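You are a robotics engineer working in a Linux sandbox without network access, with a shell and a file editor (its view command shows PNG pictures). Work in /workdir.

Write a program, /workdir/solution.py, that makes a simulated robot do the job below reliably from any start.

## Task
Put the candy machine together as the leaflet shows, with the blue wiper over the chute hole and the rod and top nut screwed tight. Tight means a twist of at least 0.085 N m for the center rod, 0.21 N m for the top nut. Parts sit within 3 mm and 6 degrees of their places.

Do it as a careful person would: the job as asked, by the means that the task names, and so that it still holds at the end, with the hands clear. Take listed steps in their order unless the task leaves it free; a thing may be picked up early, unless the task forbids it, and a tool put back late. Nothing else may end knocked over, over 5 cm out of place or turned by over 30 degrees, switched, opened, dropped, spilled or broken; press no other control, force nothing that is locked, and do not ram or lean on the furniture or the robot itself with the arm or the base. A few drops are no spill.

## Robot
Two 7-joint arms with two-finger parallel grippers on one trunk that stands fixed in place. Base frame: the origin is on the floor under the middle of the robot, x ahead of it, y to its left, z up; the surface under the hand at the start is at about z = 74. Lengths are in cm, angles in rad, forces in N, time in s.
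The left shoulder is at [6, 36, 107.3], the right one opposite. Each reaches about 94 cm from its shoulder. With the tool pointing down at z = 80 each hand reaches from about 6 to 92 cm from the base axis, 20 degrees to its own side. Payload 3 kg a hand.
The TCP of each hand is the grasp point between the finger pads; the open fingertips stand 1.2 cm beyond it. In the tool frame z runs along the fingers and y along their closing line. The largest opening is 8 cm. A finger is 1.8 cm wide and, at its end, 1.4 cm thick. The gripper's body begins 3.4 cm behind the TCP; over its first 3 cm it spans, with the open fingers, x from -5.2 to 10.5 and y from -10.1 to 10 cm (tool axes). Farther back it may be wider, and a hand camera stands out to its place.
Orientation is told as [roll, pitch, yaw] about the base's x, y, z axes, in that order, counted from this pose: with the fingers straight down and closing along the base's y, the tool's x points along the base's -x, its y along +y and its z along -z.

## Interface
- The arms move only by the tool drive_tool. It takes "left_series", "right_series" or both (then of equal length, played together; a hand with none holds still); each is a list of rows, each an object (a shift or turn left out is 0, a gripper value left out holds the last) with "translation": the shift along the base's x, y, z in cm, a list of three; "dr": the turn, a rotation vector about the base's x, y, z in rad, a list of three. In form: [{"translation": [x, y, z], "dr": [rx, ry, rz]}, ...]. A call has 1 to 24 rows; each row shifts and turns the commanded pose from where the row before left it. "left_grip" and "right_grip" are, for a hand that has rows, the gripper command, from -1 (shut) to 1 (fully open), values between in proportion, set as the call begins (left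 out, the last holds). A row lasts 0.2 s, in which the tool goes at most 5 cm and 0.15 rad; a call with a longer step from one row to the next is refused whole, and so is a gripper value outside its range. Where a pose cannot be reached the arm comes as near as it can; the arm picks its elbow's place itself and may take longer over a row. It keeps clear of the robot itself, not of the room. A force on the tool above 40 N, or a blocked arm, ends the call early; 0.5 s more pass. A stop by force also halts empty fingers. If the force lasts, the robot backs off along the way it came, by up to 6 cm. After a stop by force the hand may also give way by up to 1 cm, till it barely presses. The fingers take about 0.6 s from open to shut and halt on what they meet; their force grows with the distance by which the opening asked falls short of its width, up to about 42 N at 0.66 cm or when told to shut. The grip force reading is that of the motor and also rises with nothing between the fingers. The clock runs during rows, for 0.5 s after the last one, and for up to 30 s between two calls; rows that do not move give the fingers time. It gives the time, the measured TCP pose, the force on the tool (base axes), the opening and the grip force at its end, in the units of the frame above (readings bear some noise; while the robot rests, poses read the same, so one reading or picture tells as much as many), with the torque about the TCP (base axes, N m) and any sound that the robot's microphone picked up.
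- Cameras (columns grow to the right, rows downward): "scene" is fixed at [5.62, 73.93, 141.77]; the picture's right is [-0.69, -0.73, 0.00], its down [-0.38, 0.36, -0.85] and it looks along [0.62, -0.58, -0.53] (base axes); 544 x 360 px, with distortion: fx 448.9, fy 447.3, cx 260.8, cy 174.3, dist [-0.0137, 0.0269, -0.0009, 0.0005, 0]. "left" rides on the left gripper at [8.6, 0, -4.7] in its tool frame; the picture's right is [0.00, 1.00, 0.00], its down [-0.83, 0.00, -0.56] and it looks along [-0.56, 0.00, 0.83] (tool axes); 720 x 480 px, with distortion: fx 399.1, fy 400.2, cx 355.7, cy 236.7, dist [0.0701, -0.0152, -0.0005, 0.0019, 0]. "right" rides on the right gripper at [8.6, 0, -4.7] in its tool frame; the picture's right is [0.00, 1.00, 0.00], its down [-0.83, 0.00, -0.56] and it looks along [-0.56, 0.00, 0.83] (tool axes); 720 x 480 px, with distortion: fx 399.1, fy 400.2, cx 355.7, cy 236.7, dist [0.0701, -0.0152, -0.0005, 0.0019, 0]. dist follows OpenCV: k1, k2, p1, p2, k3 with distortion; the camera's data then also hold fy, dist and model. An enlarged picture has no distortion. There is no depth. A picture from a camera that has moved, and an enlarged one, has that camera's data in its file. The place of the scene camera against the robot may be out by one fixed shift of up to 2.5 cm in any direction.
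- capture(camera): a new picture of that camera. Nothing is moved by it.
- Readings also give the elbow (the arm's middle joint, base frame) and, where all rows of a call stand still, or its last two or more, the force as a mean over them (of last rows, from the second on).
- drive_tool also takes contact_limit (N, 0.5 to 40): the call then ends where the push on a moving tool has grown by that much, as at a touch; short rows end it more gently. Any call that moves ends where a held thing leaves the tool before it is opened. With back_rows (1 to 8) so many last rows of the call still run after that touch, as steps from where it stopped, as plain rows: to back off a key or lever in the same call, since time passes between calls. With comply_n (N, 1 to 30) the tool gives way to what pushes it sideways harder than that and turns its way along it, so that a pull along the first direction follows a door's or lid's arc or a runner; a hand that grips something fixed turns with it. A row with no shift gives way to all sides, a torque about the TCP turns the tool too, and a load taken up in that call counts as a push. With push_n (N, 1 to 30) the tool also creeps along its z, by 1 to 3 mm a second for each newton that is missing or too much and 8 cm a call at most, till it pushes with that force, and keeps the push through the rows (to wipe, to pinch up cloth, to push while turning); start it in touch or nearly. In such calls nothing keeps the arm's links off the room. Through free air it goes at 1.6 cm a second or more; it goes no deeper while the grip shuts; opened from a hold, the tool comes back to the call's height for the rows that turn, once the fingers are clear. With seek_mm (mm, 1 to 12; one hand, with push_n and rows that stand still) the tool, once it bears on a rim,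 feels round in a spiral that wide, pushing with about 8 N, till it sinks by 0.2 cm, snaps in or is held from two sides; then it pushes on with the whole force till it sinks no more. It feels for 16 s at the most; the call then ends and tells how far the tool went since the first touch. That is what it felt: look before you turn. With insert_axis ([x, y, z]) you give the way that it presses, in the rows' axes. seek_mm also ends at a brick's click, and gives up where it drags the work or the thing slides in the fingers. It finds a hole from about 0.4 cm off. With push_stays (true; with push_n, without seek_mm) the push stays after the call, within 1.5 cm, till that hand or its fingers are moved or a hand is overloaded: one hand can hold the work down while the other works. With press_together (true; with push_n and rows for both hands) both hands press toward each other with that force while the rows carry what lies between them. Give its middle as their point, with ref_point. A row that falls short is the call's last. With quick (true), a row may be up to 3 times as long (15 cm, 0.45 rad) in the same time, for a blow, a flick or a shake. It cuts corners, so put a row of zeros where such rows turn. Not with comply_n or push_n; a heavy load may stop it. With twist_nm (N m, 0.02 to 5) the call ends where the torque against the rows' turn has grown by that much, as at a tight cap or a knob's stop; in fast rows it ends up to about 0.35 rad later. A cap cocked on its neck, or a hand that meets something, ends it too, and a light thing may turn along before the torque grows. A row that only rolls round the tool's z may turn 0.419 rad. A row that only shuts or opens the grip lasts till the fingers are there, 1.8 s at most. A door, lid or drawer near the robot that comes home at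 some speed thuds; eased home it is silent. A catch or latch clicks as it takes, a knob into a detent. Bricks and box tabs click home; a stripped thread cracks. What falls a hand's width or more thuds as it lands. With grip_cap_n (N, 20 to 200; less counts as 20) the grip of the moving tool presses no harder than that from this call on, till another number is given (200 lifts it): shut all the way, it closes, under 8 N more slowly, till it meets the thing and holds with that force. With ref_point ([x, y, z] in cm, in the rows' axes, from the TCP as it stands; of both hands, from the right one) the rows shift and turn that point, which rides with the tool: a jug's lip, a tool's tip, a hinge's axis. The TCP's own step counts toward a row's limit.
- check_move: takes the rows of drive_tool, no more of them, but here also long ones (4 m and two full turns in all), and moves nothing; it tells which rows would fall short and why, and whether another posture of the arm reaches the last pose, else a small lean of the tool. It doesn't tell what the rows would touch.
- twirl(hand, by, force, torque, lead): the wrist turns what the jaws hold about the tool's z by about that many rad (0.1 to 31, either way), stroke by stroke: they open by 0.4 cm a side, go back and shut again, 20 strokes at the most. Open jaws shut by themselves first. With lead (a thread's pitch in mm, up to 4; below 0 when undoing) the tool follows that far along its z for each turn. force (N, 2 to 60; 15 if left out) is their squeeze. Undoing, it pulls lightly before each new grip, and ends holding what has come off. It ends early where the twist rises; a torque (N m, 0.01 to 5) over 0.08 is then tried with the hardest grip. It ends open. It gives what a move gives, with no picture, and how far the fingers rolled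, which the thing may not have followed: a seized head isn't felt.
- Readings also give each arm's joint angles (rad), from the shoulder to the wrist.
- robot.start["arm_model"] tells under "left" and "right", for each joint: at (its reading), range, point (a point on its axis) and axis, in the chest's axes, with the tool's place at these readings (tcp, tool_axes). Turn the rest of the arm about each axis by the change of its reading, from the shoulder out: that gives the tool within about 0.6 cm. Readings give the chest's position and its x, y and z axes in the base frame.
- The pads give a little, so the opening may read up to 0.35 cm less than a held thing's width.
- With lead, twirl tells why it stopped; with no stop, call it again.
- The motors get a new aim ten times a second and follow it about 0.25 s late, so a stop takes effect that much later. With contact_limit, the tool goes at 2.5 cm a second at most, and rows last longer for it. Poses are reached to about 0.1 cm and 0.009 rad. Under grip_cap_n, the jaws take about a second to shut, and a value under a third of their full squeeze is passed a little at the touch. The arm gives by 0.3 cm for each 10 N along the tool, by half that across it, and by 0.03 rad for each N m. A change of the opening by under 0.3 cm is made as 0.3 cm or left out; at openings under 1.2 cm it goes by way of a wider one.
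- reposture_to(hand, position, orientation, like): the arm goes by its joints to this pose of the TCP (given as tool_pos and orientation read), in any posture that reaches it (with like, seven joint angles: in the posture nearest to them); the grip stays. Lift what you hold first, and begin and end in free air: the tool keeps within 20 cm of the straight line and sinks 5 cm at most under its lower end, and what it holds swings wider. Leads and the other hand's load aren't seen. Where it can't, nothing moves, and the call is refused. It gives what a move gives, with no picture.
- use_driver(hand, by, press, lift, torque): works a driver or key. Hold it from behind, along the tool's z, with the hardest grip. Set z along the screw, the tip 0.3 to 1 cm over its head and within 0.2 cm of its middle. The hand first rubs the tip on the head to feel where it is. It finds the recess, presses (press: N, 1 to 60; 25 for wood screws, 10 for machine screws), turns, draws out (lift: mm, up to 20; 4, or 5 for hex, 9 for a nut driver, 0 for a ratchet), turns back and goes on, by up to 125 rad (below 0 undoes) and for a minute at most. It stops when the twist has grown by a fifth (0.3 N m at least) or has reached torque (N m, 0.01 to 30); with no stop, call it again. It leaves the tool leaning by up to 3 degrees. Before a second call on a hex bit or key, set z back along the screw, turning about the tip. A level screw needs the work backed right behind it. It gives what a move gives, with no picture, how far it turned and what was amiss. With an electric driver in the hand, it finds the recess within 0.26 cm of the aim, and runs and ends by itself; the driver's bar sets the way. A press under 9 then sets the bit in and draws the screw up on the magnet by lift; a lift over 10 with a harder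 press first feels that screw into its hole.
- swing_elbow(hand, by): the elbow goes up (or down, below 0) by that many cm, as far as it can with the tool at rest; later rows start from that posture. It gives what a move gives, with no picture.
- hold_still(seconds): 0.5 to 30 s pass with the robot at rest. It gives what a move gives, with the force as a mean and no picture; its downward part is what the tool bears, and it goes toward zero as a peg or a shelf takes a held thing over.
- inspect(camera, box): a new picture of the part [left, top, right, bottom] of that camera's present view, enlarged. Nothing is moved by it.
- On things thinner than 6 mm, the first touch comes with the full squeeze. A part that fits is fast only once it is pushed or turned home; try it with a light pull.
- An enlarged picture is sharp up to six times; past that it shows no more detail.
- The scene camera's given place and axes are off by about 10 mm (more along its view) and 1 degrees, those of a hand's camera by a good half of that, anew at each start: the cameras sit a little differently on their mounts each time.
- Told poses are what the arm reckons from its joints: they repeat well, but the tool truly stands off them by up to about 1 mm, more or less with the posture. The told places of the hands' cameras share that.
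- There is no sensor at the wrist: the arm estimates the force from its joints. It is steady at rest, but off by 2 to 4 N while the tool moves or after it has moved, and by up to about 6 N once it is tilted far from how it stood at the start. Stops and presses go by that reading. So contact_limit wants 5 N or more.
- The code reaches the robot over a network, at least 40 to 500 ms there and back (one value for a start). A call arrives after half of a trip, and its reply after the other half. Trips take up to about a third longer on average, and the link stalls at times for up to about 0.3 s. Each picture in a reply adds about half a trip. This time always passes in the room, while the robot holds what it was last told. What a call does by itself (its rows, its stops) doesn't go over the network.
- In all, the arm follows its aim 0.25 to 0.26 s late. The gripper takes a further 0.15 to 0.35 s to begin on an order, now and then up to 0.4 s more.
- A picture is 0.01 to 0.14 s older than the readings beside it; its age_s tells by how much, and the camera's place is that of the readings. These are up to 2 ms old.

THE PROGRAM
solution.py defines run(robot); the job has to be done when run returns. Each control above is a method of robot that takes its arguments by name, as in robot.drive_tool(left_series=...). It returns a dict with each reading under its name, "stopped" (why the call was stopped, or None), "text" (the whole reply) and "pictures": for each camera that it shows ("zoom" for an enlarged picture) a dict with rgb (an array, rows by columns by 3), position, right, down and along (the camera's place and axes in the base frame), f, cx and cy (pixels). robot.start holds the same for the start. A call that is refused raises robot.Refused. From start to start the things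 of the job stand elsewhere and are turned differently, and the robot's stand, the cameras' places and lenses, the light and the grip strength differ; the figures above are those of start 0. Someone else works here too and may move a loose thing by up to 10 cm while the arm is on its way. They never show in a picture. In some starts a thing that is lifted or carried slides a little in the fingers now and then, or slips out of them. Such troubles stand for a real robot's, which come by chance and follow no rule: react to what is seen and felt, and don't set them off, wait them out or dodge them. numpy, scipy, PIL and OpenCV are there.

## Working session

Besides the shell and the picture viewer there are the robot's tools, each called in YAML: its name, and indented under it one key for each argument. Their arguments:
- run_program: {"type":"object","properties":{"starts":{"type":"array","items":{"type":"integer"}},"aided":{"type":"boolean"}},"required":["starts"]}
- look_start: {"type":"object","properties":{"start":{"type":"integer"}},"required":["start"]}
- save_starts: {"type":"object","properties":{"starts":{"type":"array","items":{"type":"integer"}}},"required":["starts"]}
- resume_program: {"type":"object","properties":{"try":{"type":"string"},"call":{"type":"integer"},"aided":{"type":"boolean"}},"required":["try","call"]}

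Start 0 reads:
t: 0.0
left_tool_pos: [50.45, 17.77, 101.6]
left_orientation: [0.0, 0.002, 0.0]
left_force: [0.0, 0.0, 0.0]
left_wrist_torque: [0.0, 0.0, 0.0]
left_width: 8.01
left_grip_force: 0.0
left_joint angles: [0.295, -0.131, 0.093, 2.372, 0.017, 0.902, 0.377]
left_elbow: [9.61, 34.1, 139.7]
right_tool_pos: [61.9, -29.43, 104.85]
right_orientation: [0.0, 0.0, -0.001]
right_force: [0.0, 0.0, 0.0]
right_wrist_torque: [0.0, 0.0, 0.0]
right_width: 8.01
right_grip_force: 0.1
right_joint angles: [0.082, 0.066, 0.037, 2.047, -0.003, 1.028, 0.12]
right_elbow: [16.21, -34.91, 138.29]
chest position: [0.01, -0.01, 107.3]
chest axes: [[1.0, 0.0, 0.0], [0.0, 1.0, 0.0], [0.0, 0.0, 1.0]]
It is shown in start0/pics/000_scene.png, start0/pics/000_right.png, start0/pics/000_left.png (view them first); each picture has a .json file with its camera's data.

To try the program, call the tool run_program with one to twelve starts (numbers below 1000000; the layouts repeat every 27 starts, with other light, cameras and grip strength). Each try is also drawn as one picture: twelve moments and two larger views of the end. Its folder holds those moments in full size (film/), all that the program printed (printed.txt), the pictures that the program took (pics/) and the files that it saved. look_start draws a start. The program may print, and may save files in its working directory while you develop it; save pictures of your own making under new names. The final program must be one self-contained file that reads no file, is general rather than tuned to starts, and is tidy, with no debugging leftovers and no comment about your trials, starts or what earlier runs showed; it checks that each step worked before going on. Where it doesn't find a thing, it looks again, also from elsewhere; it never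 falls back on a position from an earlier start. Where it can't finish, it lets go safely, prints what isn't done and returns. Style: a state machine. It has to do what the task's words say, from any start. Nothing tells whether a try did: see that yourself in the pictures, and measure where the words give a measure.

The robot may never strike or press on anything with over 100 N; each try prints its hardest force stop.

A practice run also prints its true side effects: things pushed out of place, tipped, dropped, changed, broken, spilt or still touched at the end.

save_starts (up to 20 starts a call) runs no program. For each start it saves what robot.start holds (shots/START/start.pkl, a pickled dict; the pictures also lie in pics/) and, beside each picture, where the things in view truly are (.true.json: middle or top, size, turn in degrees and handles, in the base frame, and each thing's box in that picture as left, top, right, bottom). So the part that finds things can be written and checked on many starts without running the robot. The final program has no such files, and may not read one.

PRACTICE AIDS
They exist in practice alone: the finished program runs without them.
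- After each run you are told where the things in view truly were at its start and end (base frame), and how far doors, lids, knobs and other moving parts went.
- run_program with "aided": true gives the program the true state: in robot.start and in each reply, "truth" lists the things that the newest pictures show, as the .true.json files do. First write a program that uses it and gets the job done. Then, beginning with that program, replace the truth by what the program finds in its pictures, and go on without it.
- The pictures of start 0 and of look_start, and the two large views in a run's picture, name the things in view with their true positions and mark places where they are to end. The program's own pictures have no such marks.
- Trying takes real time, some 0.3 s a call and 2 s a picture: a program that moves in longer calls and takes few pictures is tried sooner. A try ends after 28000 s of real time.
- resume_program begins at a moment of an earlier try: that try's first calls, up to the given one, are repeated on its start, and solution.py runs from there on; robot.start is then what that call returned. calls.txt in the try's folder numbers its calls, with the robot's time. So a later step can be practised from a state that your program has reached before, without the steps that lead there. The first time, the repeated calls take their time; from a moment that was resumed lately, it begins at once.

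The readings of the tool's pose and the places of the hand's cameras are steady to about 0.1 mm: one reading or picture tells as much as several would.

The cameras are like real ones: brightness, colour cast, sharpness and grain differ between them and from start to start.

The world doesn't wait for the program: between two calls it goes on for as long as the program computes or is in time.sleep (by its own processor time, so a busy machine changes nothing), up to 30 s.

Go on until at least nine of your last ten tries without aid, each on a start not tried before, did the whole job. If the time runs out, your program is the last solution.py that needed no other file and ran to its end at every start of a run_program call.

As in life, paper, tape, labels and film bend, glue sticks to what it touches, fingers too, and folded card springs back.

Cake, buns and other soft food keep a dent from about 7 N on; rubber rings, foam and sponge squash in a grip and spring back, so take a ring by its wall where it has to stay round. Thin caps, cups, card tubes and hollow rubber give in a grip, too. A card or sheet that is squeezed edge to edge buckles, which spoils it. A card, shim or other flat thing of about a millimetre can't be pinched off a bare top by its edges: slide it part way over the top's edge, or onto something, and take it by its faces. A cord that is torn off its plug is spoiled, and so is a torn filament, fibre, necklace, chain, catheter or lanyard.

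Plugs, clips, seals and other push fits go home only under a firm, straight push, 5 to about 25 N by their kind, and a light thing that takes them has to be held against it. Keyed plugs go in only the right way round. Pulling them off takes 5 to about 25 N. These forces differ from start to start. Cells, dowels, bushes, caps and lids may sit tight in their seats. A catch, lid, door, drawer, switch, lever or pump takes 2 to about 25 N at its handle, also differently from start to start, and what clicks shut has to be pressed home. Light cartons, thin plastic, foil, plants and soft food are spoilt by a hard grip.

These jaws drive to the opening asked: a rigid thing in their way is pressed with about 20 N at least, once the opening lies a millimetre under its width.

```bash
cd /workdir; ls -laR . | head -50; cat start0/pics/*.json; nproc; free -g; python3 -V; pip list 2>/dev/null
```

```text
.:
total 16
drwxr-xr-x  4 agent agent 4096 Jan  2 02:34 .
drwxr-xr-x 22 root  root  4096 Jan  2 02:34 ..
drwxr-xr-x  2 agent agent 4096 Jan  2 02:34 pics
drwxr-xr-x  3 agent agent 4096 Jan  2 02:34 start0

./pics:
total 8
drwxr-xr-x 2 agent agent 4096 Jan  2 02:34 .
drwxr-xr-x 4 agent agent 4096 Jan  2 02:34 ..

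./start0:
total 12
drwxr-xr-x 3 agent agent 4096 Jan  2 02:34 .
drwxr-xr-x 4 agent agent 4096 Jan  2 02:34 ..
drwxr-xr-x 2 agent agent 4096 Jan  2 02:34 pics

./start0/pics:
total 1048
drwxr-xr-x 2 agent agent   4096 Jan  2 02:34 .
drwxr-xr-x 3 agent agent   4096 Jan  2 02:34 ..
-rw-r--r-- 1 agent agent    273 Jan  1  1970 000_left.json
-rw-r--r-- 1 agent agent 377986 Jan  1  1970 000_left.png
-rw-r--r-- 1 agent agent    274 Jan  1  1970 000_right.json
-rw-r--r-- 1 agent agent 344224 Jan  1  1970 000_right.png
-rw-r--r-- 1 agent agent    274 Jan  1  1970 000_scene.json
-rw-r--r-- 1 agent agent 320054 Jan  1  1970 000_scene.png
{"position": [41.89, 17.74, 106.31], "right": [0.0009, 1.0, 0.0001], "down": [0.8266, -0.0008, 0.5627], "along": [0.5627, -0.0004, -0.8266], "f": 399.1, "cx": 355.7, "cy": 236.7, "fy": 400.2, "dist": [0.0701, -0.0152, -0.0005, 0.0019, 0], "model": "radial", "age_s": 0.045}{"position": [53.33, -29.35, 109.63], "right": [0.0018, 1.0, 0.0004], "down": [0.8257, -0.0017, 0.5641], "along": [0.5641, -0.0007, -0.8257], "f": 399.1, "cx": 355.7, "cy": 236.7, "fy": 400.2, "dist": [0.0701, -0.0152, -0.0005, 0.0019, 0], "model": "radial", "age_s": 0.037}{"position": [5.62, 73.93, 141.77], "right": [-0.6872, -0.7265, 0.0], "down": [-0.3846, 0.3638, -0.8484], "along": [0.6163, -0.583, -0.5294], "f": 448.9, "cx": 260.8, "cy": 174.3, "fy": 447.3, "dist": [-0.0137, 0.0269, -0.0009, 0.0005, 0], "model": "radial", "age_s": 0.043}2
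               total        used        free      shared  buff/cache   available
Mem:               3           0           3           0           0           3
Swap:              0           0           0
Python 3.13.15
```

View /workdir/start0/pics/000_scene.png

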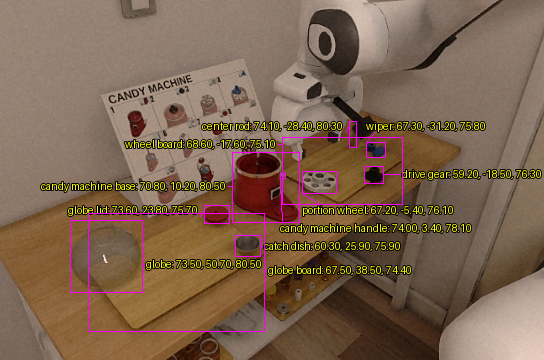

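View /workdir/start0/pics/000_right.png

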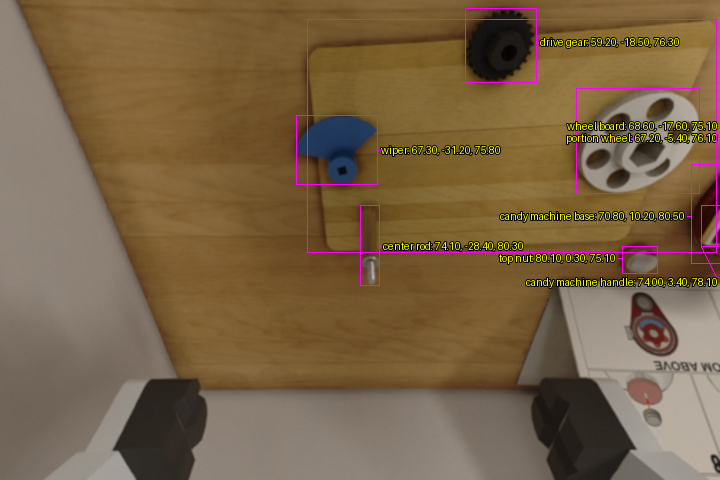

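View /workdir/start0/pics/000_left.png

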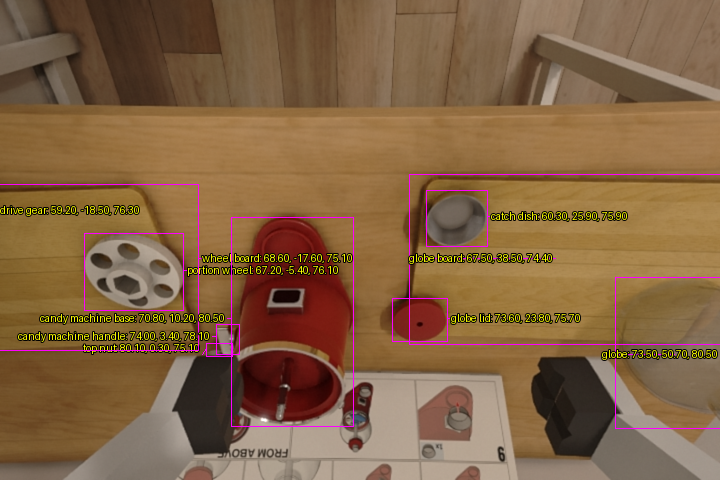

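save_starts:
  starts: [0,1,2,3,4,5,6,7,8,9,10,11,12,13]

```text
shots/0: start.pkl, pics/000_scene.true.json, pics/000_right.true.json, pics/000_left.true.json
shots/1: start.pkl, pics/000_scene.true.json, pics/000_right.true.json, pics/000_left.true.json
shots/2: start.pkl, pics/000_scene.true.json, pics/000_right.true.json, pics/000_left.true.json
shots/3: start.pkl, pics/000_scene.true.json, pics/000_right.true.json, pics/000_left.true.json
shots/4: start.pkl, pics/000_scene.true.json, pics/000_right.true.json, pics/000_left.true.json
shots/5: start.pkl, pics/000_scene.true.json, pics/000_right.true.json, pics/000_left.true.json
shots/6: start.pkl, pics/000_scene.true.json, pics/000_right.true.json, pics/000_left.true.json
shots/7: start.pkl, pics/000_scene.true.json, pics/000_right.true.json, pics/000_left.true.json
shots/8: start.pkl, pics/000_scene.true.json, pics/000_right.true.json, pics/000_left.true.json
shots/9: start.pkl, pics/000_scene.true.json, pics/000_right.true.json, pics/000_left.true.json
shots/10: start.pkl, pics/000_scene.true.json, pics/000_right.true.json, pics/000_left.true.json
shots/11: start.pkl, pics/000_scene.true.json, pics/000_right.true.json, pics/000_left.true.json
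shots/12: start.pkl, pics/000_scene.true.json, pics/000_right.true.json, pics/000_left.true.json
shots/13: start.pkl, pics/000_scene.true.json, pics/000_right.true.json, pics/000_left.true.json
```

```bash
cd /workdir; python3 -c "
import numpy, scipy, cv2, PIL; print(numpy.__version__, scipy.__version__, cv2.__version__, PIL.__version__)
import importlib
for m in ['matplotlib','sklearn','skimage','torch','numba','mujoco']:
    try: importlib.import_module(m); print(m,'ok')
    except Exception as e: print(m,'no')
"; which gcc g++
```

```text
2.3.5 1.16.1 4.12.0 12.3.0
matplotlib no
sklearn no
skimage no
torch no
numba no
mujoco okwhich: no gcc in (/usr/local/sbin:/usr/local/bin:/usr/sbin:/usr/bin:/sbin:/bin)
which: no g++ in (/usr/local/sbin:/usr/local/bin:/usr/sbin:/usr/bin:/sbin:/bin)
```

save_starts:
  starts: [14,15,16,17,18,19,20,21,22,23,24,25,26]

```text
shots/14: start.pkl, pics/000_scene.true.json, pics/000_right.true.json, pics/000_left.true.json
shots/15: start.pkl, pics/000_scene.true.json, pics/000_right.true.json, pics/000_left.true.json
shots/16: start.pkl, pics/000_scene.true.json, pics/000_right.true.json, pics/000_left.true.json
shots/17: start.pkl, pics/000_scene.true.json, pics/000_right.true.json, pics/000_left.true.json
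shots/18: start.pkl, pics/000_scene.true.json, pics/000_right.true.json, pics/000_left.true.json
shots/19: start.pkl, pics/000_scene.true.json, pics/000_right.true.json, pics/000_left.true.json
shots/20: start.pkl, pics/000_scene.true.json, pics/000_right.true.json, pics/000_left.true.json
shots/21: start.pkl, pics/000_scene.true.json, pics/000_right.true.json, pics/000_left.true.json
shots/22: start.pkl, pics/000_scene.true.json, pics/000_right.true.json, pics/000_left.true.json
shots/23: start.pkl, pics/000_scene.true.json, pics/000_right.true.json, pics/000_left.true.json
shots/24: start.pkl, pics/000_scene.true.json, pics/000_right.true.json, pics/000_left.true.json
shots/25: start.pkl, pics/000_scene.true.json, pics/000_right.true.json, pics/000_left.true.json
shots/26: start.pkl, pics/000_scene.true.json, pics/000_right.true.json, pics/000_left.true.json
```

```bash
cd /workdir; ls shots/0 shots/0/pics; cat shots/0/pics/000_scene.true.json; echo; cat shots/0/pics/000_left.true.json; echo; python3 -c "
import pickle
d=pickle.load(open('shots/0/start.pkl','rb'))
for k,v in d.items():
    if k=='pictures':
        for c,p in v.items(): print(c,{a:(b.shape if a=='rgb' else b) for a,b in p.items()})
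    else: print(k,':',v)
"
```

```text
shots/0:
pics
start.pkl

shots/0/pics:
000_left.json
000_left.png
000_left.true.json
000_right.json
000_right.png
000_right.true.json
000_scene.json
000_scene.png
000_scene.true.json
{"time_s": 0.0, "things": [{"name": "drive gear", "centre": [59.2, -18.5, 76.3], "size": [4.9, 4.9, 2.8], "yaw": -175.0, "tilt": 0, "foot_top_z": [74.9, 77.7], "box": [364, 166, 383, 183]}, {"name": "portion wheel", "centre": [67.2, -5.4, 76.1], "size": [8.8, 8.7, 2.4], "yaw": 81.0, "tilt": 0, "foot_top_z": [74.9, 77.3], "box": [302, 171, 336, 193]}, {"name": "wiper", "centre": [67.3, -31.2, 75.8], "size": [7.6, 5.7, 1.7], "yaw": -75.0, "tilt": 0, "foot_top_z": [74.9, 76.6], "box": [366, 142, 385, 157]}, {"name": "globe", "centre": [73.5, 50.7, 80.5], "size": [13.2, 13.2, 11.2], "yaw": 146.0, "tilt": 0, "foot_top_z": [74.9, 86.1], "box": [70, 220, 142, 292]}, {"name": "globe lid", "centre": [73.6, 23.8, 75.7], "size": [5.8, 5.8, 1.6], "yaw": 106.0, "tilt": 0, "foot_top_z": [74.9, 76.5], "box": [204, 205, 229, 223]}, {"name": "catch dish", "centre": [60.3, 25.9, 75.9], "size": [5.4, 5.4, 2.0], "yaw": -144.0, "tilt": 0, "foot_top_z": [74.9, 76.9], "box": [235, 235, 260, 256]}, {"name": "center rod", "centre": [74.1, -28.4, 80.3], "size": [1.4, 1.4, 10.9], "yaw": 2.0, "tilt": 0, "foot_top_z": [74.9, 85.8], "box": [349, 121, 356, 147]}, {"name": "top nut", "centre": [80.1, 0.3, 75.1], "size": [2.8, 2.7, 2.3], "yaw": 89.0, "tilt": 0, "foot_top_z": [74.0, 76.3]}, {"name": "wheel board", "centre": [68.6, -17.6, 75.1], "size": [31.0, 20.0, 2.3], "yaw": -88.0, "tilt": 0, "foot_top_z": [74.0, 76.3], "box": [282, 137, 402, 204]}, {"name": "candy machine base", "centre": [70.8, 10.2, 80.5], "size": [12.7, 19.2, 13.1], "yaw": -90.0, "tilt": 0, "foot_top_z": [74.0,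 87.1], "box": [232, 152, 299, 222]}, {"name": "candy machine handle", "centre": [74.0, 3.4, 78.1], "moves": "turns", "axis": [0.0, -1.0, 0.0], "pivot": [74.0, 4.2, 78.1], "now": -720.0, "shut_open": [-720.0, 720.0], "box": [280, 173, 285, 178]}, {"name": "globe board", "centre": [67.5, 38.5, 74.4], "size": [31.0, 20.0, 0.9], "yaw": -92.0, "tilt": 0, "foot_top_z": [74.0, 74.9], "box": [88, 213, 264, 331]}]}
{"time_s": 0.0, "things": [{"name": "drive gear", "centre": [59.2, -18.5, 76.3], "size": [4.9, 4.9, 2.8], "yaw": -175.0, "tilt": 0, "foot_top_z": [74.9, 77.7], "box": [-16, 197, -10, 221]}, {"name": "portion wheel", "centre": [67.2, -5.4, 76.1], "size": [8.8, 8.7, 2.4], "yaw": 81.0, "tilt": 0, "foot_top_z": [74.9, 77.3], "box": [84, 233, 183, 310]}, {"name": "wiper", "centre": [67.3, -31.2, 75.8], "size": [7.6, 5.7, 1.7], "yaw": -75.0, "tilt": 0, "foot_top_z": [74.9, 76.6]}, {"name": "globe", "centre": [73.5, 50.7, 80.5], "size": [13.2, 13.2, 11.2], "yaw": 146.0, "tilt": 0, "foot_top_z": [74.9, 86.1], "box": [615, 277, 734, 428]}, {"name": "globe lid", "centre": [73.6, 23.8, 75.7], "size": [5.8, 5.8, 1.6], "yaw": 106.0, "tilt": 0, "foot_top_z": [74.9, 76.5], "box": [392, 298, 447, 341]}, {"name": "catch dish", "centre": [60.3, 25.9, 75.9], "size": [5.4, 5.4, 2.0], "yaw": -144.0, "tilt": 0, "foot_top_z": [74.9, 76.9], "box": [426, 190, 487, 246]}, {"name": "center rod", "centre": [74.1, -28.4, 80.3], "size": [1.4, 1.4, 10.9], "yaw": 2.0, "tilt": 0, "foot_top_z": [74.9, 85.8]}, {"name": "top nut", "centre": [80.1, 0.3, 75.1], "size": [2.8, 2.7, 2.3], "yaw": 89.0, "tilt": 0, "foot_top_z": [74.0, 76.3], "box": [206, 343, 232, 356]}, {"name": "wheel board", "centre": [68.6, -17.6, 75.1], "size": [31.0, 20.0, 2.3], "yaw": -88.0, "tilt": 0, "foot_top_z": [74.0, 76.3], "box":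 [-17, 184, 198, 350]}, {"name": "candy machine base", "centre": [70.8, 10.2, 80.5], "size": [12.7, 19.2, 13.1], "yaw": -90.0, "tilt": 0, "foot_top_z": [74.0, 87.1], "box": [231, 217, 353, 426]}, {"name": "candy machine handle", "centre": [74.0, 3.4, 78.1], "moves": "turns", "axis": [0.0, -1.0, 0.0], "pivot": [74.0, 4.2, 78.1], "now": -720.0, "shut_open": [-720.0, 720.0], "box": [216, 324, 239, 354]}, {"name": "globe board", "centre": [67.5, 38.5, 74.4], "size": [31.0, 20.0, 0.9], "yaw": -92.0, "tilt": 0, "foot_top_z": [74.0, 74.9], "box": [409, 174, 732, 344]}]}
stopped : None
text : t: 0.0
left_tool_pos: [50.45, 17.77, 101.6]
left_orientation: [0.0, 0.002, 0.0]
left_force: [0.0, 0.0, 0.0]
left_wrist_torque: [0.0, 0.0, 0.0]
left_width: 8.01
left_grip_force: 0.0
left_joint angles: [0.295, -0.131, 0.093, 2.372, 0.017, 0.902, 0.377]
left_elbow: [9.61, 34.1, 139.7]
right_tool_pos: [61.9, -29.43, 104.85]
right_orientation: [0.0, 0.0, -0.001]
right_force: [0.0, 0.0, 0.0]
right_wrist_torque: [0.0, 0.0, 0.0]
right_width: 8.01
right_grip_force: 0.1
right_joint angles: [0.082, 0.066, 0.037, 2.047, -0.003, 1.028, 0.12]
right_elbow: [16.21, -34.91, 138.29]
chest position: [0.01, -0.01, 107.3]
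chest axes: [[1.0, 0.0, 0.0], [0.0, 1.0, 0.0], [0.0, 0.0, 1.0]]
t : 0.0
left_tool_pos : [50.45, 17.77, 101.6]
left_orientation : [0.0, 0.002, 0.0]
left_force : [0.0, 0.0, 0.0]
left_wrist_torque : [0.0, 0.0, 0.0]
left_width : 8.01
left_grip_force : 0.0
left_joint angles : [0.295, -0.131, 0.093, 2.372, 0.017, 0.902, 0.377]
left_elbow : [9.61, 34.1, 139.7]
right_tool_pos : [61.9, -29.43, 104.85]
right_orientation : [0.0, 0.0, -0.001]
right_force : [0.0, 0.0, 0.0]
right_wrist_torque : [0.0, 0.0, 0.0]
right_width : 8.01
right_grip_force : 0.1
right_joint angles : [0.082, 0.066, 0.037, 2.047, -0.003, 1.028, 0.12]
right_elbow : [16.21, -34.91, 138.29]
chest position : [0.01, -0.01, 107.3]
chest axes : [[1.0, 0.0, 0.0], [0.0, 1.0, 0.0], [0.0, 0.0, 1.0]]
scene {'position': array([  5.62,  73.93, 141.77]), 'right': array([-0.6872, -0.7265,  0.    ]), 'down': array([-0.3846,  0.3638, -0.8484]), 'along': array([ 0.6163, -0.583 , -0.5294]), 'f': 448.9, 'cx': 260.8, 'cy': 174.3, 'fy': 447.3, 'dist': array([-0.0137,  0.0269, -0.0009,  0.0005,  0.    ]), 'model': 'radial', 'age_s': 0.043, 'rgb': (360, 544, 3)}
right {'position': array([ 53.33, -29.35, 109.63]), 'right': array([1.8e-03, 1.0e+00, 4.0e-04]), 'down': array([ 0.8257, -0.0017,  0.5641]), 'along': array([ 5.641e-01, -7.000e-04, -8.257e-01]), 'f': 399.1, 'cx': 355.7, 'cy': 236.7, 'fy': 400.2, 'dist': array([ 0.0701, -0.0152, -0.0005,  0.0019,  0.    ]), 'model': 'radial', 'age_s': 0.037, 'rgb': (480, 720, 3)}
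left {'position': array([ 41.89,  17.74, 106.31]), 'right': array([9.e-04, 1.e+00, 1.e-04]), 'down': array([ 8.266e-01, -8.000e-04,  5.627e-01]), 'along': array([ 5.627e-01, -4.000e-04, -8.266e-01]), 'f': 399.1, 'cx': 355.7, 'cy': 236.7, 'fy': 400.2, 'dist': array([ 0.0701, -0.0152, -0.0005,  0.0019,  0.    ]), 'model': 'radial', 'age_s': 0.045, 'rgb': (480, 720, 3)}
arm_model : {'left': {'at': [0.29514, -0.1316, 0.0925, 2.37225, 0.01676, 0.90164, 0.37647], 'range': [[-2.86234, 2.86234], [-1.72788, 1.72788], [-2.86234, 2.86234], [0.10472, 3.03687], [-2.86234, 2.86234], [-0.57596, 3.12414], [-3.64774, 2.07694]], 'point': [[6.0, 36.0, 0.0], [6.0, 36.0, 0.0], [2.03, 37.21, 31.33], [9.6, 34.11, 32.4], [42.3, 21.02, 15.01], [42.3, 21.02, 15.01], [50.46, 17.78, 4.3]], 'axis': [[0.0, 0.0, -1.0], [0.2908, 0.9568, 0.0], [0.1255, -0.0381, -0.9914], [0.3772, 0.9261, 0.0121], [-0.7285, 0.2886, 0.6213], [0.3675, 0.93, -0.0011], [0.0016, 0.0005, 1.0]], 'slides': [False, False, False, False, False, False, False], 'tcp': [50.45, 17.78, -5.7], 'tool_axes': [[-1.0, -0.0001, 0.0016], [-0.0001, 1.0, -0.0005], [-0.0016, -0.0005, -1.0]]}, 'right': {'at': [0.08133, 0.0658, 0.0363, 2.04675, -0.00314, 1.0287, 0.12025], 'range': [[-2.86234, 2.86234], [-1.72788, 1.72788], [-2.86234, 2.86234], [0.10472, 3.03687], [-2.86234, 2.86234], [-0.57596, 3.12414], [-3.64774, 2.07694]], 'point': [[6.0, -36.0, 0.0], [6.0, -36.0, 0.0], [8.07, -35.83, 31.53], [16.25, -34.86, 30.99], [53.14, -30.47, 18.26], [53.14, -30.47, 18.26], [61.88, -29.43, 7.56]], 'axis': [[0.0, 0.0, 1.0], [-0.0812, 0.9967, 0.0], [0.0656, 0.0053, 0.9978], [-0.1174, 0.9931, 0.0024], [0.8507, 0.1018, -0.5157], [-0.1189, 0.9929, -0.0002], [0.0004, -0.0002, -1.0]], 'slides': [False, False, False, False, False, False, False], 'tcp': [61.89, -29.43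, -2.44], 'tool_axes': [[-1.0, 0.0011, -0.0004], [0.0011, 1.0, -0.0002], [0.0004, -0.0002, -1.0]]}}
```

```bash
cd /workdir; mkdir -p tools; cat > tools/sheet.py <<'EOF'
import sys, cv2, numpy as np
def sheet(files, out, cols, w=None, labels=None):
    ims=[cv2.imread(f) if isinstance(f,str) else f for f in files]
    if w is None: w=ims[0].shape[1]
    h=int(ims[0].shape[0]*w/ims[0].shape[1])
    res=[]
    for i,im in enumerate(ims):
        s=min(w/im.shape[1],h/im.shape[0])
        r=cv2.resize(im,(int(im.shape[1]*s),int(im.shape[0]*s)),interpolation=cv2.INTER_AREA if s<1 else cv2.INTER_CUBIC)
        c=np.zeros((h,w,3),np.uint8); c[:r.shape[0],:r.shape[1]]=r
        if labels: cv2.putText(c,str(labels[i]),(4,16),0,0.55,(0,255,255),2)
        res.append(c)
    while len(res)%cols: res.append(np.zeros((h,w,3),np.uint8))
    cv2.imwrite(out,np.vstack([np.hstack(res[i:i+cols]) for i in range(0,len(res),cols)]))
if __name__=='__main__':
    out=sys.argv[1]; cols=int(sys.argv[2]); w=int(sys.argv[3]); fs=sys.argv[4:]
    sheet(fs,out,cols,w,[f.split('/')[-1][:-4] for f in fs])
EOF
python3 - <<'EOF'
import sys; sys.path.insert(0,'tools')
from sheet import sheet
sheet([f'shots/{i}/pics/000_scene.png' for i in range(1,13)],'/tmp/a.png',3,544,list(range(1,13)))
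import json,pickle,glob
for s in range(27):
    T={}
    for f in glob.glob(f'shots/{s}/pics/*.true.json'):
        for t in json.load(open(f))['things']: T[t['name']]=t
    d=pickle.load(open(f'shots/{s}/start.pkl','rb'))
    b=T['candy machine base']
    print(s,'L',d['left_tool_pos'],'R',d['right_tool_pos'],'chest',d['chest position'][2],'base',b['centre'],b['size'],b['yaw'],b['foot_top_z'], len(T))
EOF
```

```text
0 L [50.45, 17.77, 101.6] R [61.9, -29.43, 104.85] chest 107.3 base [70.8, 10.2, 80.5] [12.7, 19.2, 13.1] -90.0 [74.0, 87.1] 12
1 L [47.9, -7.31, 102.24] R [41.16, -44.57, 109.05] chest 107.31 base [60.8, -39.3, 80.5] [12.7, 19.2, 13.1] -135.0 [74.0, 87.1] 12
2 L [56.59, 17.92, 109.94] R [61.58, -25.55, 107.96] chest 107.29 base [70.8, 10.2, 80.5] [12.7, 19.2, 13.1] -90.0 [74.0, 87.1] 12
3 L [51.63, 13.1, 104.32] R [52.77, -32.73, 102.83] chest 107.28 base [75.8, 5.2, 80.5] [12.7, 19.2, 13.1] -90.0 [74.0, 87.1] 12
4 L [56.36, 12.54, 104.66] R [57.95, -35.12, 109.12] chest 107.29 base [70.8, 10.2, 80.5] [12.7, 19.2, 13.1] -90.0 [74.0, 87.1] 13
5 L [56.62, 15.17, 111.29] R [52.2, -34.8, 105.75] chest 107.29 base [70.8, 5.2, 80.5] [12.7, 19.2, 13.1] -90.0 [74.0, 87.1] 12
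6 L [66.96, 11.4, 111.23] R [47.43, -45.74, 108.77] chest 107.3 base [75.8, 0.2, 80.5] [12.7, 19.2, 13.1] -90.0 [74.0, 87.1] 11
7 L [48.07, 6.62, 103.28] R [53.44, -40.72, 105.17] chest 107.29 base [75.8, 5.2, 80.5] [12.7, 19.2, 13.1] -90.0 [74.0, 87.1] 11Traceback (most recent call last):
  File "<stdin>", line 10, in <module>
KeyError: 'candy machine base'
```

View /tmp/a.png

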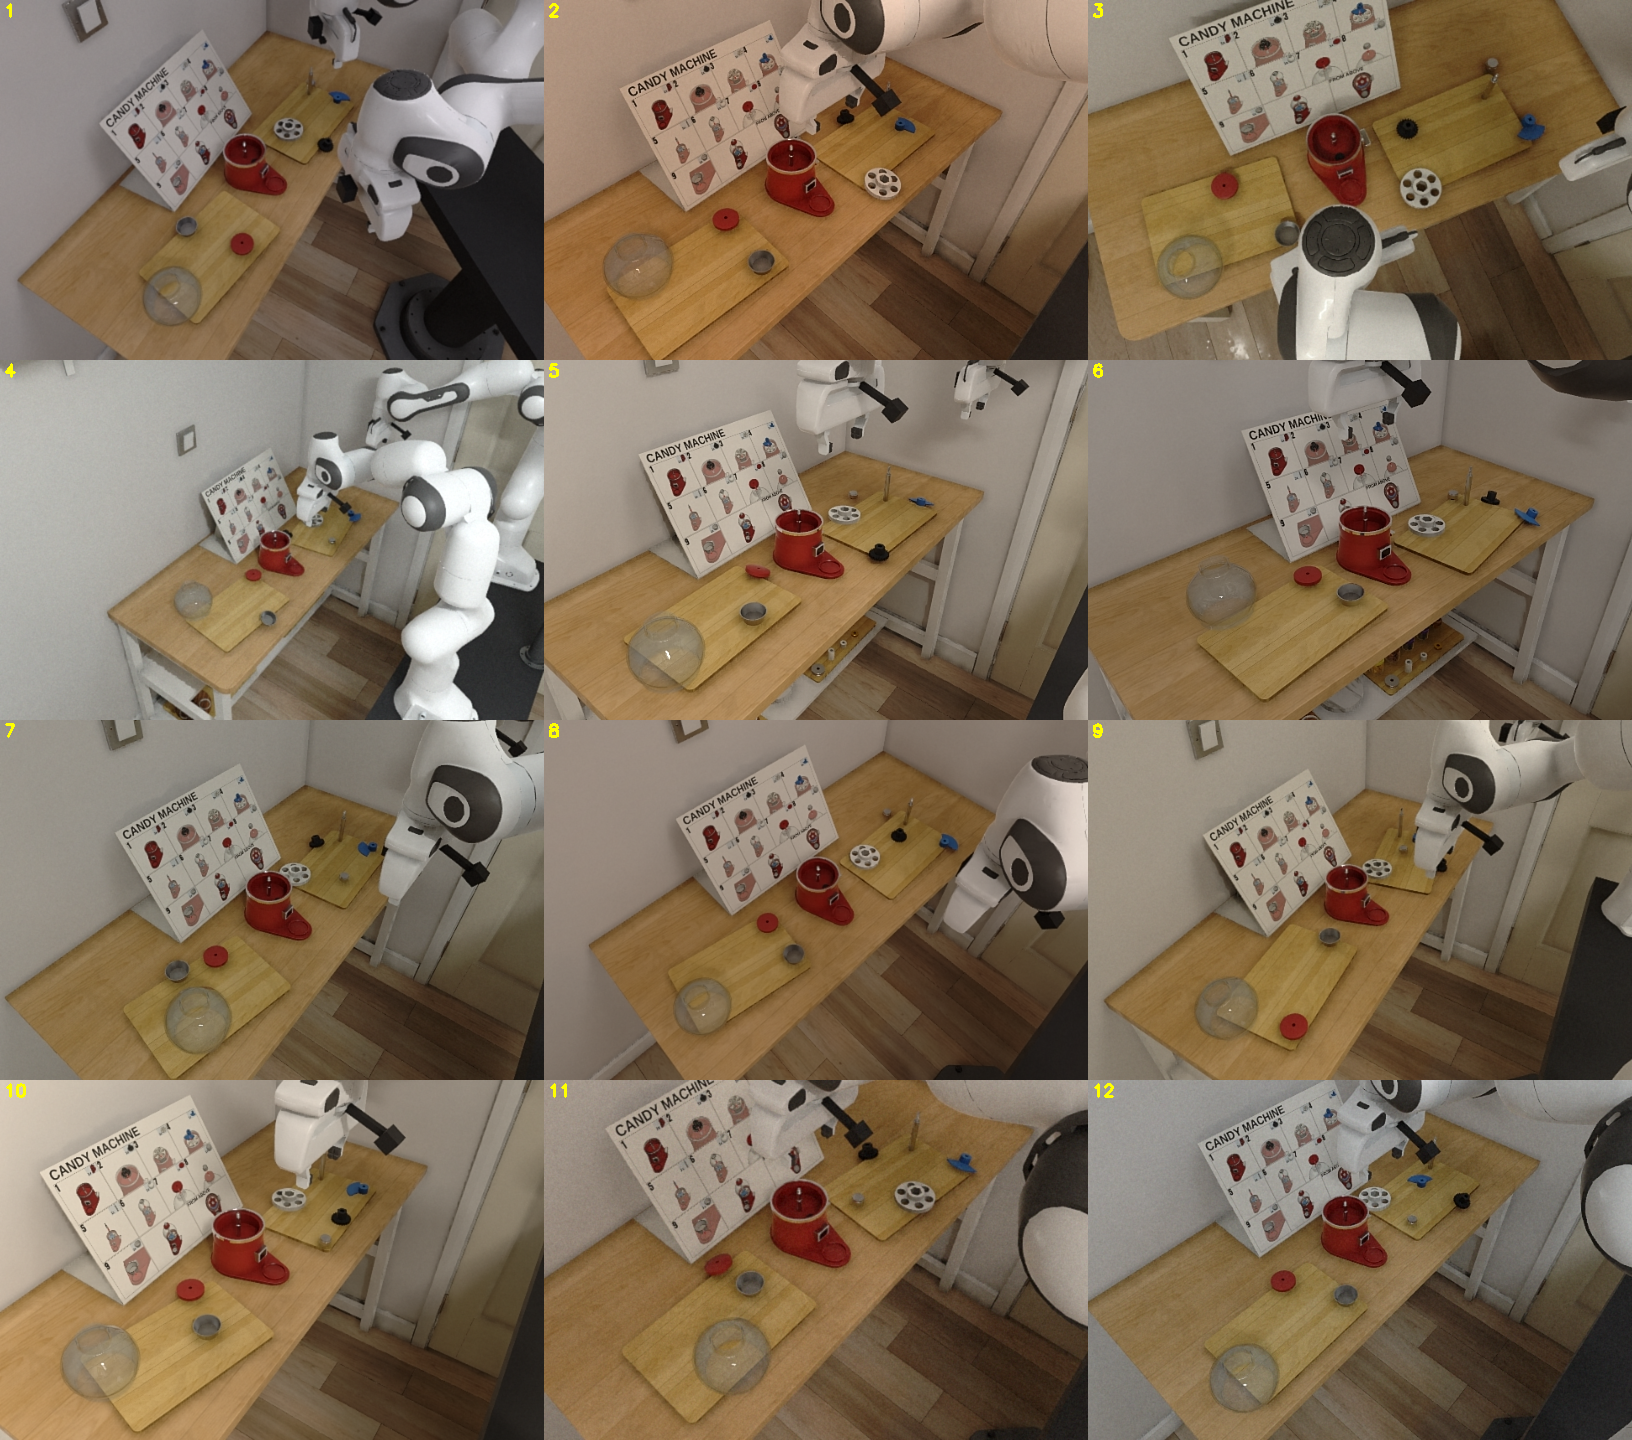

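```bash
cd /workdir; cat > tools/truth.py <<'EOF'
import json,pickle,glob
def truth(s):
    T={}
    for f in glob.glob(f'/workdir/shots/{s}/pics/*.true.json'):
        for t in json.load(open(f))['things']: T[t['name']]=t
    return T
EOF
python3 - <<'EOF'
import sys; sys.path.insert(0,'tools')
from truth import *
names=set()
for s in range(27):
    names|=set(truth(s))
print(names)
for s in range(27):
    T=truth(s)
    d=pickle.load(open(f'shots/{s}/start.pkl','rb'))
    print(s,'L',d['left_tool_pos'],'R',d['right_tool_pos'],d['left_orientation'],d['right_orientation'],'sh',d['arm_model']['left']['point'][0], [ (n,T[n].get('centre'),T[n].get('yaw')) for n in T if 'base' in n])
for n in sorted(names):
    print(n)
    print('  '+' | '.join(f"{s}:{T[n]['centre'][0]:.0f},{T[n]['centre'][1]:.0f},{T[n]['centre'][2]} t{T[n].get('tilt')}" for s in range(27) for T in [truth(s)] if n in T))
EOF
```

```text
{'globe lid', 'top nut', 'wiper', 'globe board', 'portion wheel', 'candy machine handle', 'candy machine leaflet', 'catch dish', 'drive gear', 'candy machine base', 'globe', 'wheel board', 'center rod'}
0 L [50.45, 17.77, 101.6] R [61.9, -29.43, 104.85] [0.0, 0.002, 0.0] [0.0, 0.0, -0.001] sh [6.0, 36.0, 0.0] [('candy machine base', [70.8, 10.2, 80.5], -90.0)]
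1 L [47.9, -7.31, 102.24] R [41.16, -44.57, 109.05] [0.0, 0.002, 0.002] [0.0, 0.0, 0.0] sh [6.0, 36.0, 0.0] [('candy machine base', [60.8, -39.3, 80.5], -135.0)]
2 L [56.59, 17.92, 109.94] R [61.58, -25.55, 107.96] [0.0, -0.001, 0.0] [0.0, 0.0, 0.0] sh [6.0, 36.0, 0.0] [('candy machine base', [70.8, 10.2, 80.5], -90.0)]
3 L [51.63, 13.1, 104.32] R [52.77, -32.73, 102.83] [0.0, 0.0, 0.0] [0.0, 0.0, 0.002] sh [6.0, 36.0, 0.0] [('candy machine base', [75.8, 5.2, 80.5], -90.0)]
4 L [56.36, 12.54, 104.66] R [57.95, -35.12, 109.12] [0.0, 0.0, 0.0] [0.0, 0.0, 0.0] sh [6.0, 36.0, 0.0] [('candy machine base', [70.8, 10.2, 80.5], -90.0)]
5 L [56.62, 15.17, 111.29] R [52.2, -34.8, 105.75] [0.0, 0.0, 0.0] [0.0, 0.0, 0.0] sh [6.0, 36.0, 0.0] [('candy machine base', [70.8, 5.2, 80.5], -90.0)]
6 L [66.96, 11.4, 111.23] R [47.43, -45.74, 108.77] [0.0, -0.002, -0.001] [0.0, 0.001, 0.0] sh [6.0, 36.0, 0.0] [('candy machine base', [75.8, 0.2, 80.5], -90.0)]
7 L [48.07, 6.62, 103.28] R [53.44, -40.72, 105.17] [0.0, 0.0, 0.0] [0.0, -0.002, -0.002] sh [6.0, 36.0, 0.0] [('candy machine base', [75.8, 5.2, 80.5], -90.0)]
8 L [40.75, 4.96, 110.68] R [40.51, -32.72, 109.05] [0.0, 0.0, 0.0] [-0.001, -0.002, 0.002] sh [6.0, 36.0, 0.0] []
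9 L [48.18, 6.05, 103.48] R [45.1, -34.74, 109.6] [0.0, 0.0, 0.0] [0.0, -0.002, 0.0] sh [6.0, 36.0, 0.0] [('candy machine base', [70.8, 0.2, 80.5], -90.0)]
10 L [51.76, 20.41, 111.49] R [53.65, -34.02, 111.46] [0.003, -0.002, -0.005] [0.0, 0.0, 0.0] sh [6.0, 36.0, 0.0] [('candy machine base', [70.8, 10.2, 80.5], -90.0)]
11 L [68.11, 14.09, 103.59] R [48.15, -21.44, 108.52] [0.0, 0.0, 0.0] [-0.002, -0.002, -0.002] sh [6.0, 36.0, 0.0] [('candy machine base', [70.8, 10.2, 80.5], -90.0)]
12 L [61.33, 13.8, 106.69] R [49.46, -29.25, 110.48] [0.0, 0.0, 0.0] [0.0, 0.002, 0.0] sh [6.0, 36.0, 0.0] [('candy machine base', [70.8, 10.2, 80.5], -90.0)]
13 L [56.51, 27.71, 103.65] R [49.85, -28.05, 109.78] [0.0, 0.0, 0.0] [0.0, -0.002, 0.0] sh [6.0, 36.0, 0.0] [('candy machine base', [75.8, 10.2, 80.5], -90.0)]
14 L [52.09, 13.63, 103.15] R [58.76, -37.1, 107.25] [0.0, 0.0, 0.0] [0.0, 0.0, 0.0] sh [6.0, 36.0, 0.0] [('candy machine base', [70.8, 10.2, 80.5], -90.0)]
15 L [63.32, 19.74, 111.55] R [55.98, -33.95, 102.34] [0.0, 0.0, 0.0] [-0.004, -0.004, 0.003] sh [6.0, 36.0, 0.0] [('candy machine base', [70.8, 5.2, 80.5], -90.0)]
16 L [56.34, 14.15, 109.43] R [50.61, -27.9, 105.57] [0.0, 0.0, 0.0] [0.0, 0.0, 0.002] sh [6.0, 36.0, 0.0] [('candy machine base', [75.8, 5.2, 80.5], -90.0)]
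17 L [65.2, 19.03, 104.04] R [49.25, -36.84, 111.12] [0.0, 0.0, 0.0] [0.0, 0.0, 0.0] sh [6.0, 36.0, 0.0] [('candy machine base', [70.8, 5.2, 80.5], -90.0)]
18 L [58.58, 18.35, 108.9] R [60.36, -34.12, 111.3] [0.0, 0.0, 0.0] [0.0, 0.0, 0.0] sh [6.0, 36.0, 0.0] [('candy machine base', [70.8, 10.2, 80.5], -90.0)]
19 L [57.62, 17.12, 103.21] R [59.72, -30.24, 104.14] [0.0, 0.0, 0.0] [0.0, 0.0, 0.0] sh [6.0, 36.0, 0.0] [('candy machine base', [70.8, 10.2, 80.5], -90.0)]
20 L [55.78, 16.6, 101.93] R [62.21, -30.77, 111.41] [0.0, 0.0, 0.0] [0.0, 0.0, 0.0] sh [6.0, 36.0, 0.0] [('candy machine base', [70.8, 5.2, 80.5], -90.0)]
21 L [63.36, 25.02, 108.83] R [61.79, -25.65, 100.93] [0.0, 0.0, -0.002] [0.0, 0.0, 0.0] sh [6.0, 36.0, 0.0] [('candy machine base', [70.8, 10.2, 80.5], -90.0)]
22 L [48.17, 5.44, 102.45] R [55.93, -38.65, 107.71] [0.0, 0.0, 0.0] [0.0, 0.0, 0.0] sh [6.0, 36.0, 0.0] [('candy machine base', [75.8, 0.2, 80.5], -90.0)]
23 L [51.19, 9.62, 107.92] R [58.0, -32.85, 104.41] [0.0, 0.002, 0.0] [-0.002, 0.0, 0.002] sh [6.0, 36.0, 0.0] [('candy machine base', [70.8, 0.2, 80.5], -90.0)]
24 L [47.76, 20.45, 108.68] R [61.09, -31.1, 108.13] [0.0, 0.0, 0.0] [0.0, 0.0, 0.0] sh [6.0, 36.0, 0.0] [('candy machine base', [70.8, 10.2, 80.5], -90.0)]
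25 L [57.84, 14.62, 111.03] R [52.46, -22.62, 111.37] [0.0, 0.002, -0.002] [0.0, 0.0, 0.0] sh [6.0, 36.0, 0.0] [('candy machine base', [75.8, 5.2, 80.5], -90.0)]
26 L [61.04, 17.92, 108.88] R [44.34, -27.61, 102.88] [0.0, 0.002, -0.002] [0.0, 0.002, 0.0] sh [6.0, 36.0, 0.0] [('candy machine base', [70.8, 5.2, 80.5], -90.0)]
candy machine base
  0:71,10,80.5 t0 | 1:61,-39,80.5 t0 | 2:71,10,80.5 t0 | 3:76,5,80.5 t0 | 4:71,10,80.5 t0 | 5:71,5,80.5 t0 | 6:76,0,80.5 t0 | 7:76,5,80.5 t0 | 9:71,0,80.5 t0 | 10:71,10,80.5 t0 | 11:71,10,80.5 t0 | 12:71,10,80.5 t0 | 13:76,10,80.5 t0 | 14:71,10,80.5 t0 | 15:71,5,80.5 t0 | 16:76,5,80.5 t0 | 17:71,5,80.5 t0 | 18:71,10,80.5 t0 | 19:71,10,80.5 t0 | 20:71,5,80.5 t0 | 21:71,10,80.5 t0 | 22:76,0,80.5 t0 | 23:71,0,80.5 t0 | 24:71,10,80.5 t0 | 25:76,5,80.5 t0 | 26:71,5,80.5 t0
candy machine handle
  0:74,3,78.1 tNone | 1:58,-46,78.1 tNone | 2:74,3,78.1 tNone | 3:79,-2,78.1 tNone | 4:74,3,78.1 tNone | 5:74,-2,78.1 tNone | 6:79,-7,78.1 tNone | 7:79,-2,78.1 tNone | 9:74,-7,78.1 tNone | 10:74,3,78.1 tNone | 11:74,3,78.1 tNone | 12:74,3,78.1 tNone | 13:79,3,78.1 tNone | 14:74,3,78.1 tNone | 15:74,-2,78.1 tNone | 16:79,-2,78.1 tNone | 17:74,-2,78.1 tNone | 18:74,3,78.1 tNone | 19:74,3,78.1 tNone | 20:74,-2,78.1 tNone | 21:74,3,78.1 tNone | 22:79,-7,78.1 tNone | 23:74,-7,78.1 tNone | 24:74,3,78.1 tNone | 25:79,-2,78.1 tNone | 26:74,-2,78.1 tNone
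candy machine leaflet
  4:94,-0,87.3 t0 | 11:95,10,87.3 t0 | 12:95,8,87.3 t0 | 15:95,5,87.3 t0 | 17:95,3,87.3 t0 | 18:94,15,87.3 t0 | 19:95,9,87.3 t0 | 20:95,4,87.3 t0 | 21:95,10,87.3 t0
catch dish
  0:60,26,75.9 t0 | 1:82,-27,75.9 t0 | 2:62,31,75.9 t0 | 3:66,21,75.9 t0 | 4:58,37,75.7 t21 | 5:66,29,75.9 t0 | 6:70,13,75.9 t0 | 7:83,33,75.9 t0 | 8:69,23,75.9 t0 | 9:70,14,75.9 t0 | 10:66,31,75.9 t0 | 11:71,28,75.9 t0 | 12:61,24,75.9 t0 | 13:65,22,75.5 t15 | 14:58,28,75.6 t18 | 15:61,19,75.5 t16 | 16:66,25,75.6 t19 | 17:63,25,75.9 t0 | 18:60,46,75.9 t0 | 19:59,40,75.8 t26 | 20:61,20,75.9 t0 | 21:67,26,75.9 t0 | 22:67,18,75.7 t20 | 23:59,28,75.5 t15 | 24:60,24,75.6 t17 | 25:70,30,75.9 t0 | 26:60,23,75.6 t18
center rod
  0:74,-28,80.3 t0 | 1:35,-68,80.3 t0 | 2:75,-27,80.3 t0 | 3:79,-32,80.3 t0 | 4:76,-28,80.3 t0 | 5:72,-33,80.3 t0 | 6:78,-35,80.3 t0 | 7:80,-34,80.3 t0 | 8:79,-34,80.3 t0 | 9:76,-38,80.3 t0 | 10:74,-29,80.3 t0 | 11:71,-27,80.3 t0 | 12:74,-28,80.3 t0 | 13:81,-25,80.3 t0 | 14:77,-28,80.3 t0 | 15:74,-33,80.3 t0 | 16:80,-33,80.3 t0 | 17:78,-36,80.3 t0 | 18:75,-27,80.3 t0 | 19:78,-29,80.3 t0 | 20:75,-34,80.3 t0 | 21:74,-28,80.3 t0 | 22:80,-37,80.3 t0 | 23:75,-36,80.3 t0 | 24:73,-26,80.3 t0 | 25:80,-30,80.3 t0 | 26:75,-33,80.3 t0
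drive gear
  0:59,-18,76.3 t0 | 1:38,-45,76.0 t16 | 2:81,-18,75.9 t14 | 3:78,-12,76.3 t0 | 4:78,-4,76.1 t20 | 5:58,-6,76.3 t0 | 6:75,-42,75.9 t14 | 7:85,-28,76.2 t21 | 8:77,-28,76.3 t0 | 9:58,-29,76.1 t19 | 10:61,-15,76.3 t0 | 11:78,-19,76.0 t16 | 12:59,-21,76.2 t20 | 13:68,-10,76.3 t0 | 14:58,-18,75.4 t0 | 15:58,-12,75.9 t13 | 16:64,-24,76.0 t16 | 17:62,-24,76.1 t18 | 18:62,-9,76.3 t0 | 19:81,-22,76.3 t0 | 20:59,-7,75.4 t0 | 21:60,-16,76.2 t21 | 22:64,-24,76.1 t17 | 23:60,-19,76.2 t21 | 24:78,-8,76.3 t0 | 25:64,-11,76.3 t0 | 26:70,-26,76.3 t0
globe
  0:74,51,80.5 t0 | 1:87,-9,80.5 t0 | 2:76,49,80.5 t0 | 3:66,41,80.5 t0 | 4:81,47,80.4 t10 | 5:68,48,80.5 t0 | 6:84,33,80.2 t8 | 7:70,40,80.5 t0 | 8:73,48,80.5 t0 | 9:76,44,80.4 t9 | 10:75,49,80.5 t0 | 11:62,41,80.5 t0 | 12:61,53,80.5 t0 | 13:87,49,80.3 t9 | 14:73,50,80.5 t0 | 15:76,50,80.4 t9 | 16:79,46,80.5 t0 | 17:70,45,80.5 t0 | 18:72,47,80.5 t0 | 19:78,53,80.3 t9 | 20:63,39,80.5 t0 | 21:68,50,80.5 t0 | 22:72,38,80.5 t0 | 23:81,38,80.4 t9 | 24:70,50,80.5 t0 | 25:73,46,80.5 t0 | 26:73,35,80.5 t0
globe board
  0:68,38,74.4 t0 | 1:77,-20,74.4 t0 | 2:69,41,74.4 t0 | 3:74,34,74.4 t0 | 4:69,38,74.4 t0 | 5:72,33,74.4 t0 | 6:72,25,74.4 t0 | 9:72,29,74.4 t0 | 10:69,37,74.4 t0 | 11:69,37,74.4 t0 | 12:66,38,74.4 t0 | 13:76,38,74.4 t0 | 14:71,38,74.4 t0 | 15:73,33,74.4 t0 | 17:68,31,74.4 t0 | 18:66,41,74.4 t0 | 19:69,38,74.4 t0 | 20:69,31,74.4 t0 | 21:72,40,74.4 t0 | 23:71,30,74.4 t0 | 25:73,35,74.4 t0 | 26:70,31,74.4 t0
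globe lid
  0:74,24,75.7 t0 | 1:69,-19,75.7 t0 | 2:76,29,75.7 t0 | 3:81,30,75.7 t0 | 4:74,23,75.7 t0 | 5:76,18,75.6 t24 | 6:80,15,75.7 t0 | 7:80,25,75.7 t0 | 8:81,22,75.7 t0 | 9:63,39,75.7 t0 | 10:76,25,75.7 t0 | 11:80,28,75.6 t24 | 12:75,31,75.7 t0 | 13:74,33,75.7 t0 | 14:74,26,75.7 t0 | 15:74,24,75.7 t0 | 16:83,25,75.7 t0 | 17:77,28,75.7 t0 | 18:69,30,75.7 t0 | 19:72,32,75.7 t0 | 20:81,35,75.3 t15 | 21:78,35,75.7 t0 | 22:82,19,75.7 t0 | 23:70,18,75.7 t0 | 24:74,26,75.7 t0 | 25:82,27,75.7 t0 | 26:77,19,75.7 t0
portion wheel
  0:67,-5,76.1 t0 | 1:47,-54,76.1 t0 | 2:58,-5,75.9 t9 | 3:65,-9,76.1 t0 | 4:75,-19,76.1 t0 | 5:76,-17,76.1 t0 | 6:77,-19,76.1 t0 | 7:82,-11,76.1 t0 | 8:78,-14,76.1 t0 | 9:74,-18,76.1 t0 | 10:76,-15,76.1 t0 | 11:61,-13,76.1 t0 | 12:78,-6,76.1 t0 | 13:82,-8,76.1 t0 | 14:62,-5,76.0 t11 | 15:69,-14,76.1 t0 | 16:66,-9,76.1 t0 | 17:73,-15,76.1 t0 | 18:73,-7,76.1 t0 | 19:73,-11,76.1 t0 | 20:78,-11,76.1 t0 | 21:71,-7,76.1 t0 | 22:77,-18,76.1 t0 | 23:73,-14,76.1 t0 | 24:66,-4,76.1 t0 | 25:77,-15,76.1 t0 | 26:75,-10,76.1 t0
top nut
  0:80,0,75.1 t0 | 1:34,-72,76.0 t0 | 2:84,-2,75.1 t180 | 3:86,-37,75.1 t0 | 4:61,-11,76.0 t0 | 5:81,-29,75.1 t0 | 6:82,-35,76.0 t0 | 7:70,-18,76.0 t0 | 8:86,-34,75.1 t0 | 9:71,-30,76.0 t0 | 10:60,-5,76.0 t0 | 11:70,-4,76.0 t0 | 12:64,-5,76.0 t0 | 13:84,-18,76.0 t0 | 14:80,-14,76.0 t0 | 15:78,-38,76.0 t0 | 16:85,-29,76.0 t0 | 17:79,-31,76.0 t0 | 18:78,-22,76.0 t0 | 19:58,-7,75.1 t0 | 20:80,-25,76.0 t0 | 21:66,-29,76.0 t0 | 22:87,-46,75.1 t180 | 23:62,-11,76.0 t0 | 24:62,-19,76.0 t0 | 25:83,-25,76.0 t0 | 26:79,-22,76.0 t0
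wheel board
  0:69,-18,75.1 t0 | 1:41,-57,75.1 t0 | 2:70,-16,75.1 t0 | 3:74,-21,75.1 t0 | 4:70,-18,75.1 t0 | 5:67,-22,75.1 t0 | 7:74,-23,75.1 t0 | 9:69,-28,75.1 t0 | 10:68,-18,75.1 t0 | 11:67,-15,75.1 t0 | 12:70,-17,75.1 t0 | 14:73,-16,75.1 t0 | 15:69,-22,75.1 t0 | 16:75,-22,75.1 t0 | 18:70,-16,75.1 t0 | 19:72,-19,75.1 t0 | 20:70,-23,75.1 t0 | 21:70,-16,75.1 t0 | 22:75,-26,75.1 t0 | 23:71,-25,75.1 t0 | 24:68,-16,75.1 t0 | 25:72,-20,75.1 t0 | 26:71,-21,75.1 t0
wiper
  0:67,-31,75.8 t0 | 1:27,-63,75.8 t0 | 2:68,-27,75.8 t0 | 3:68,-38,75.5 t11 | 4:63,-32,75.8 t0 | 5:63,-39,75.4 t11 | 6:63,-42,75.6 t21 | 7:71,-35,75.8 t0 | 8:65,-37,75.8 t0 | 9:70,-40,75.8 t0 | 10:63,-30,75.8 t0 | 11:59,-30,75.6 t16 | 12:73,-21,75.8 t0 | 13:65,-22,75.5 t11 | 14:62,-28,75.6 t17 | 15:66,-24,75.8 t0 | 16:65,-36,75.8 t0 | 17:64,-36,75.8 t0 | 18:81,-30,75.6 t18 | 19:66,-26,75.8 t0 | 20:60,-36,75.8 t0 | 21:80,-18,75.7 t17 | 22:64,-41,75.5 t14 | 23:80,-32,75.8 t0 | 24:80,-32,75.4 t11 | 25:70,-31,75.8 t0 | 26:64,-9,75.8 t0
```

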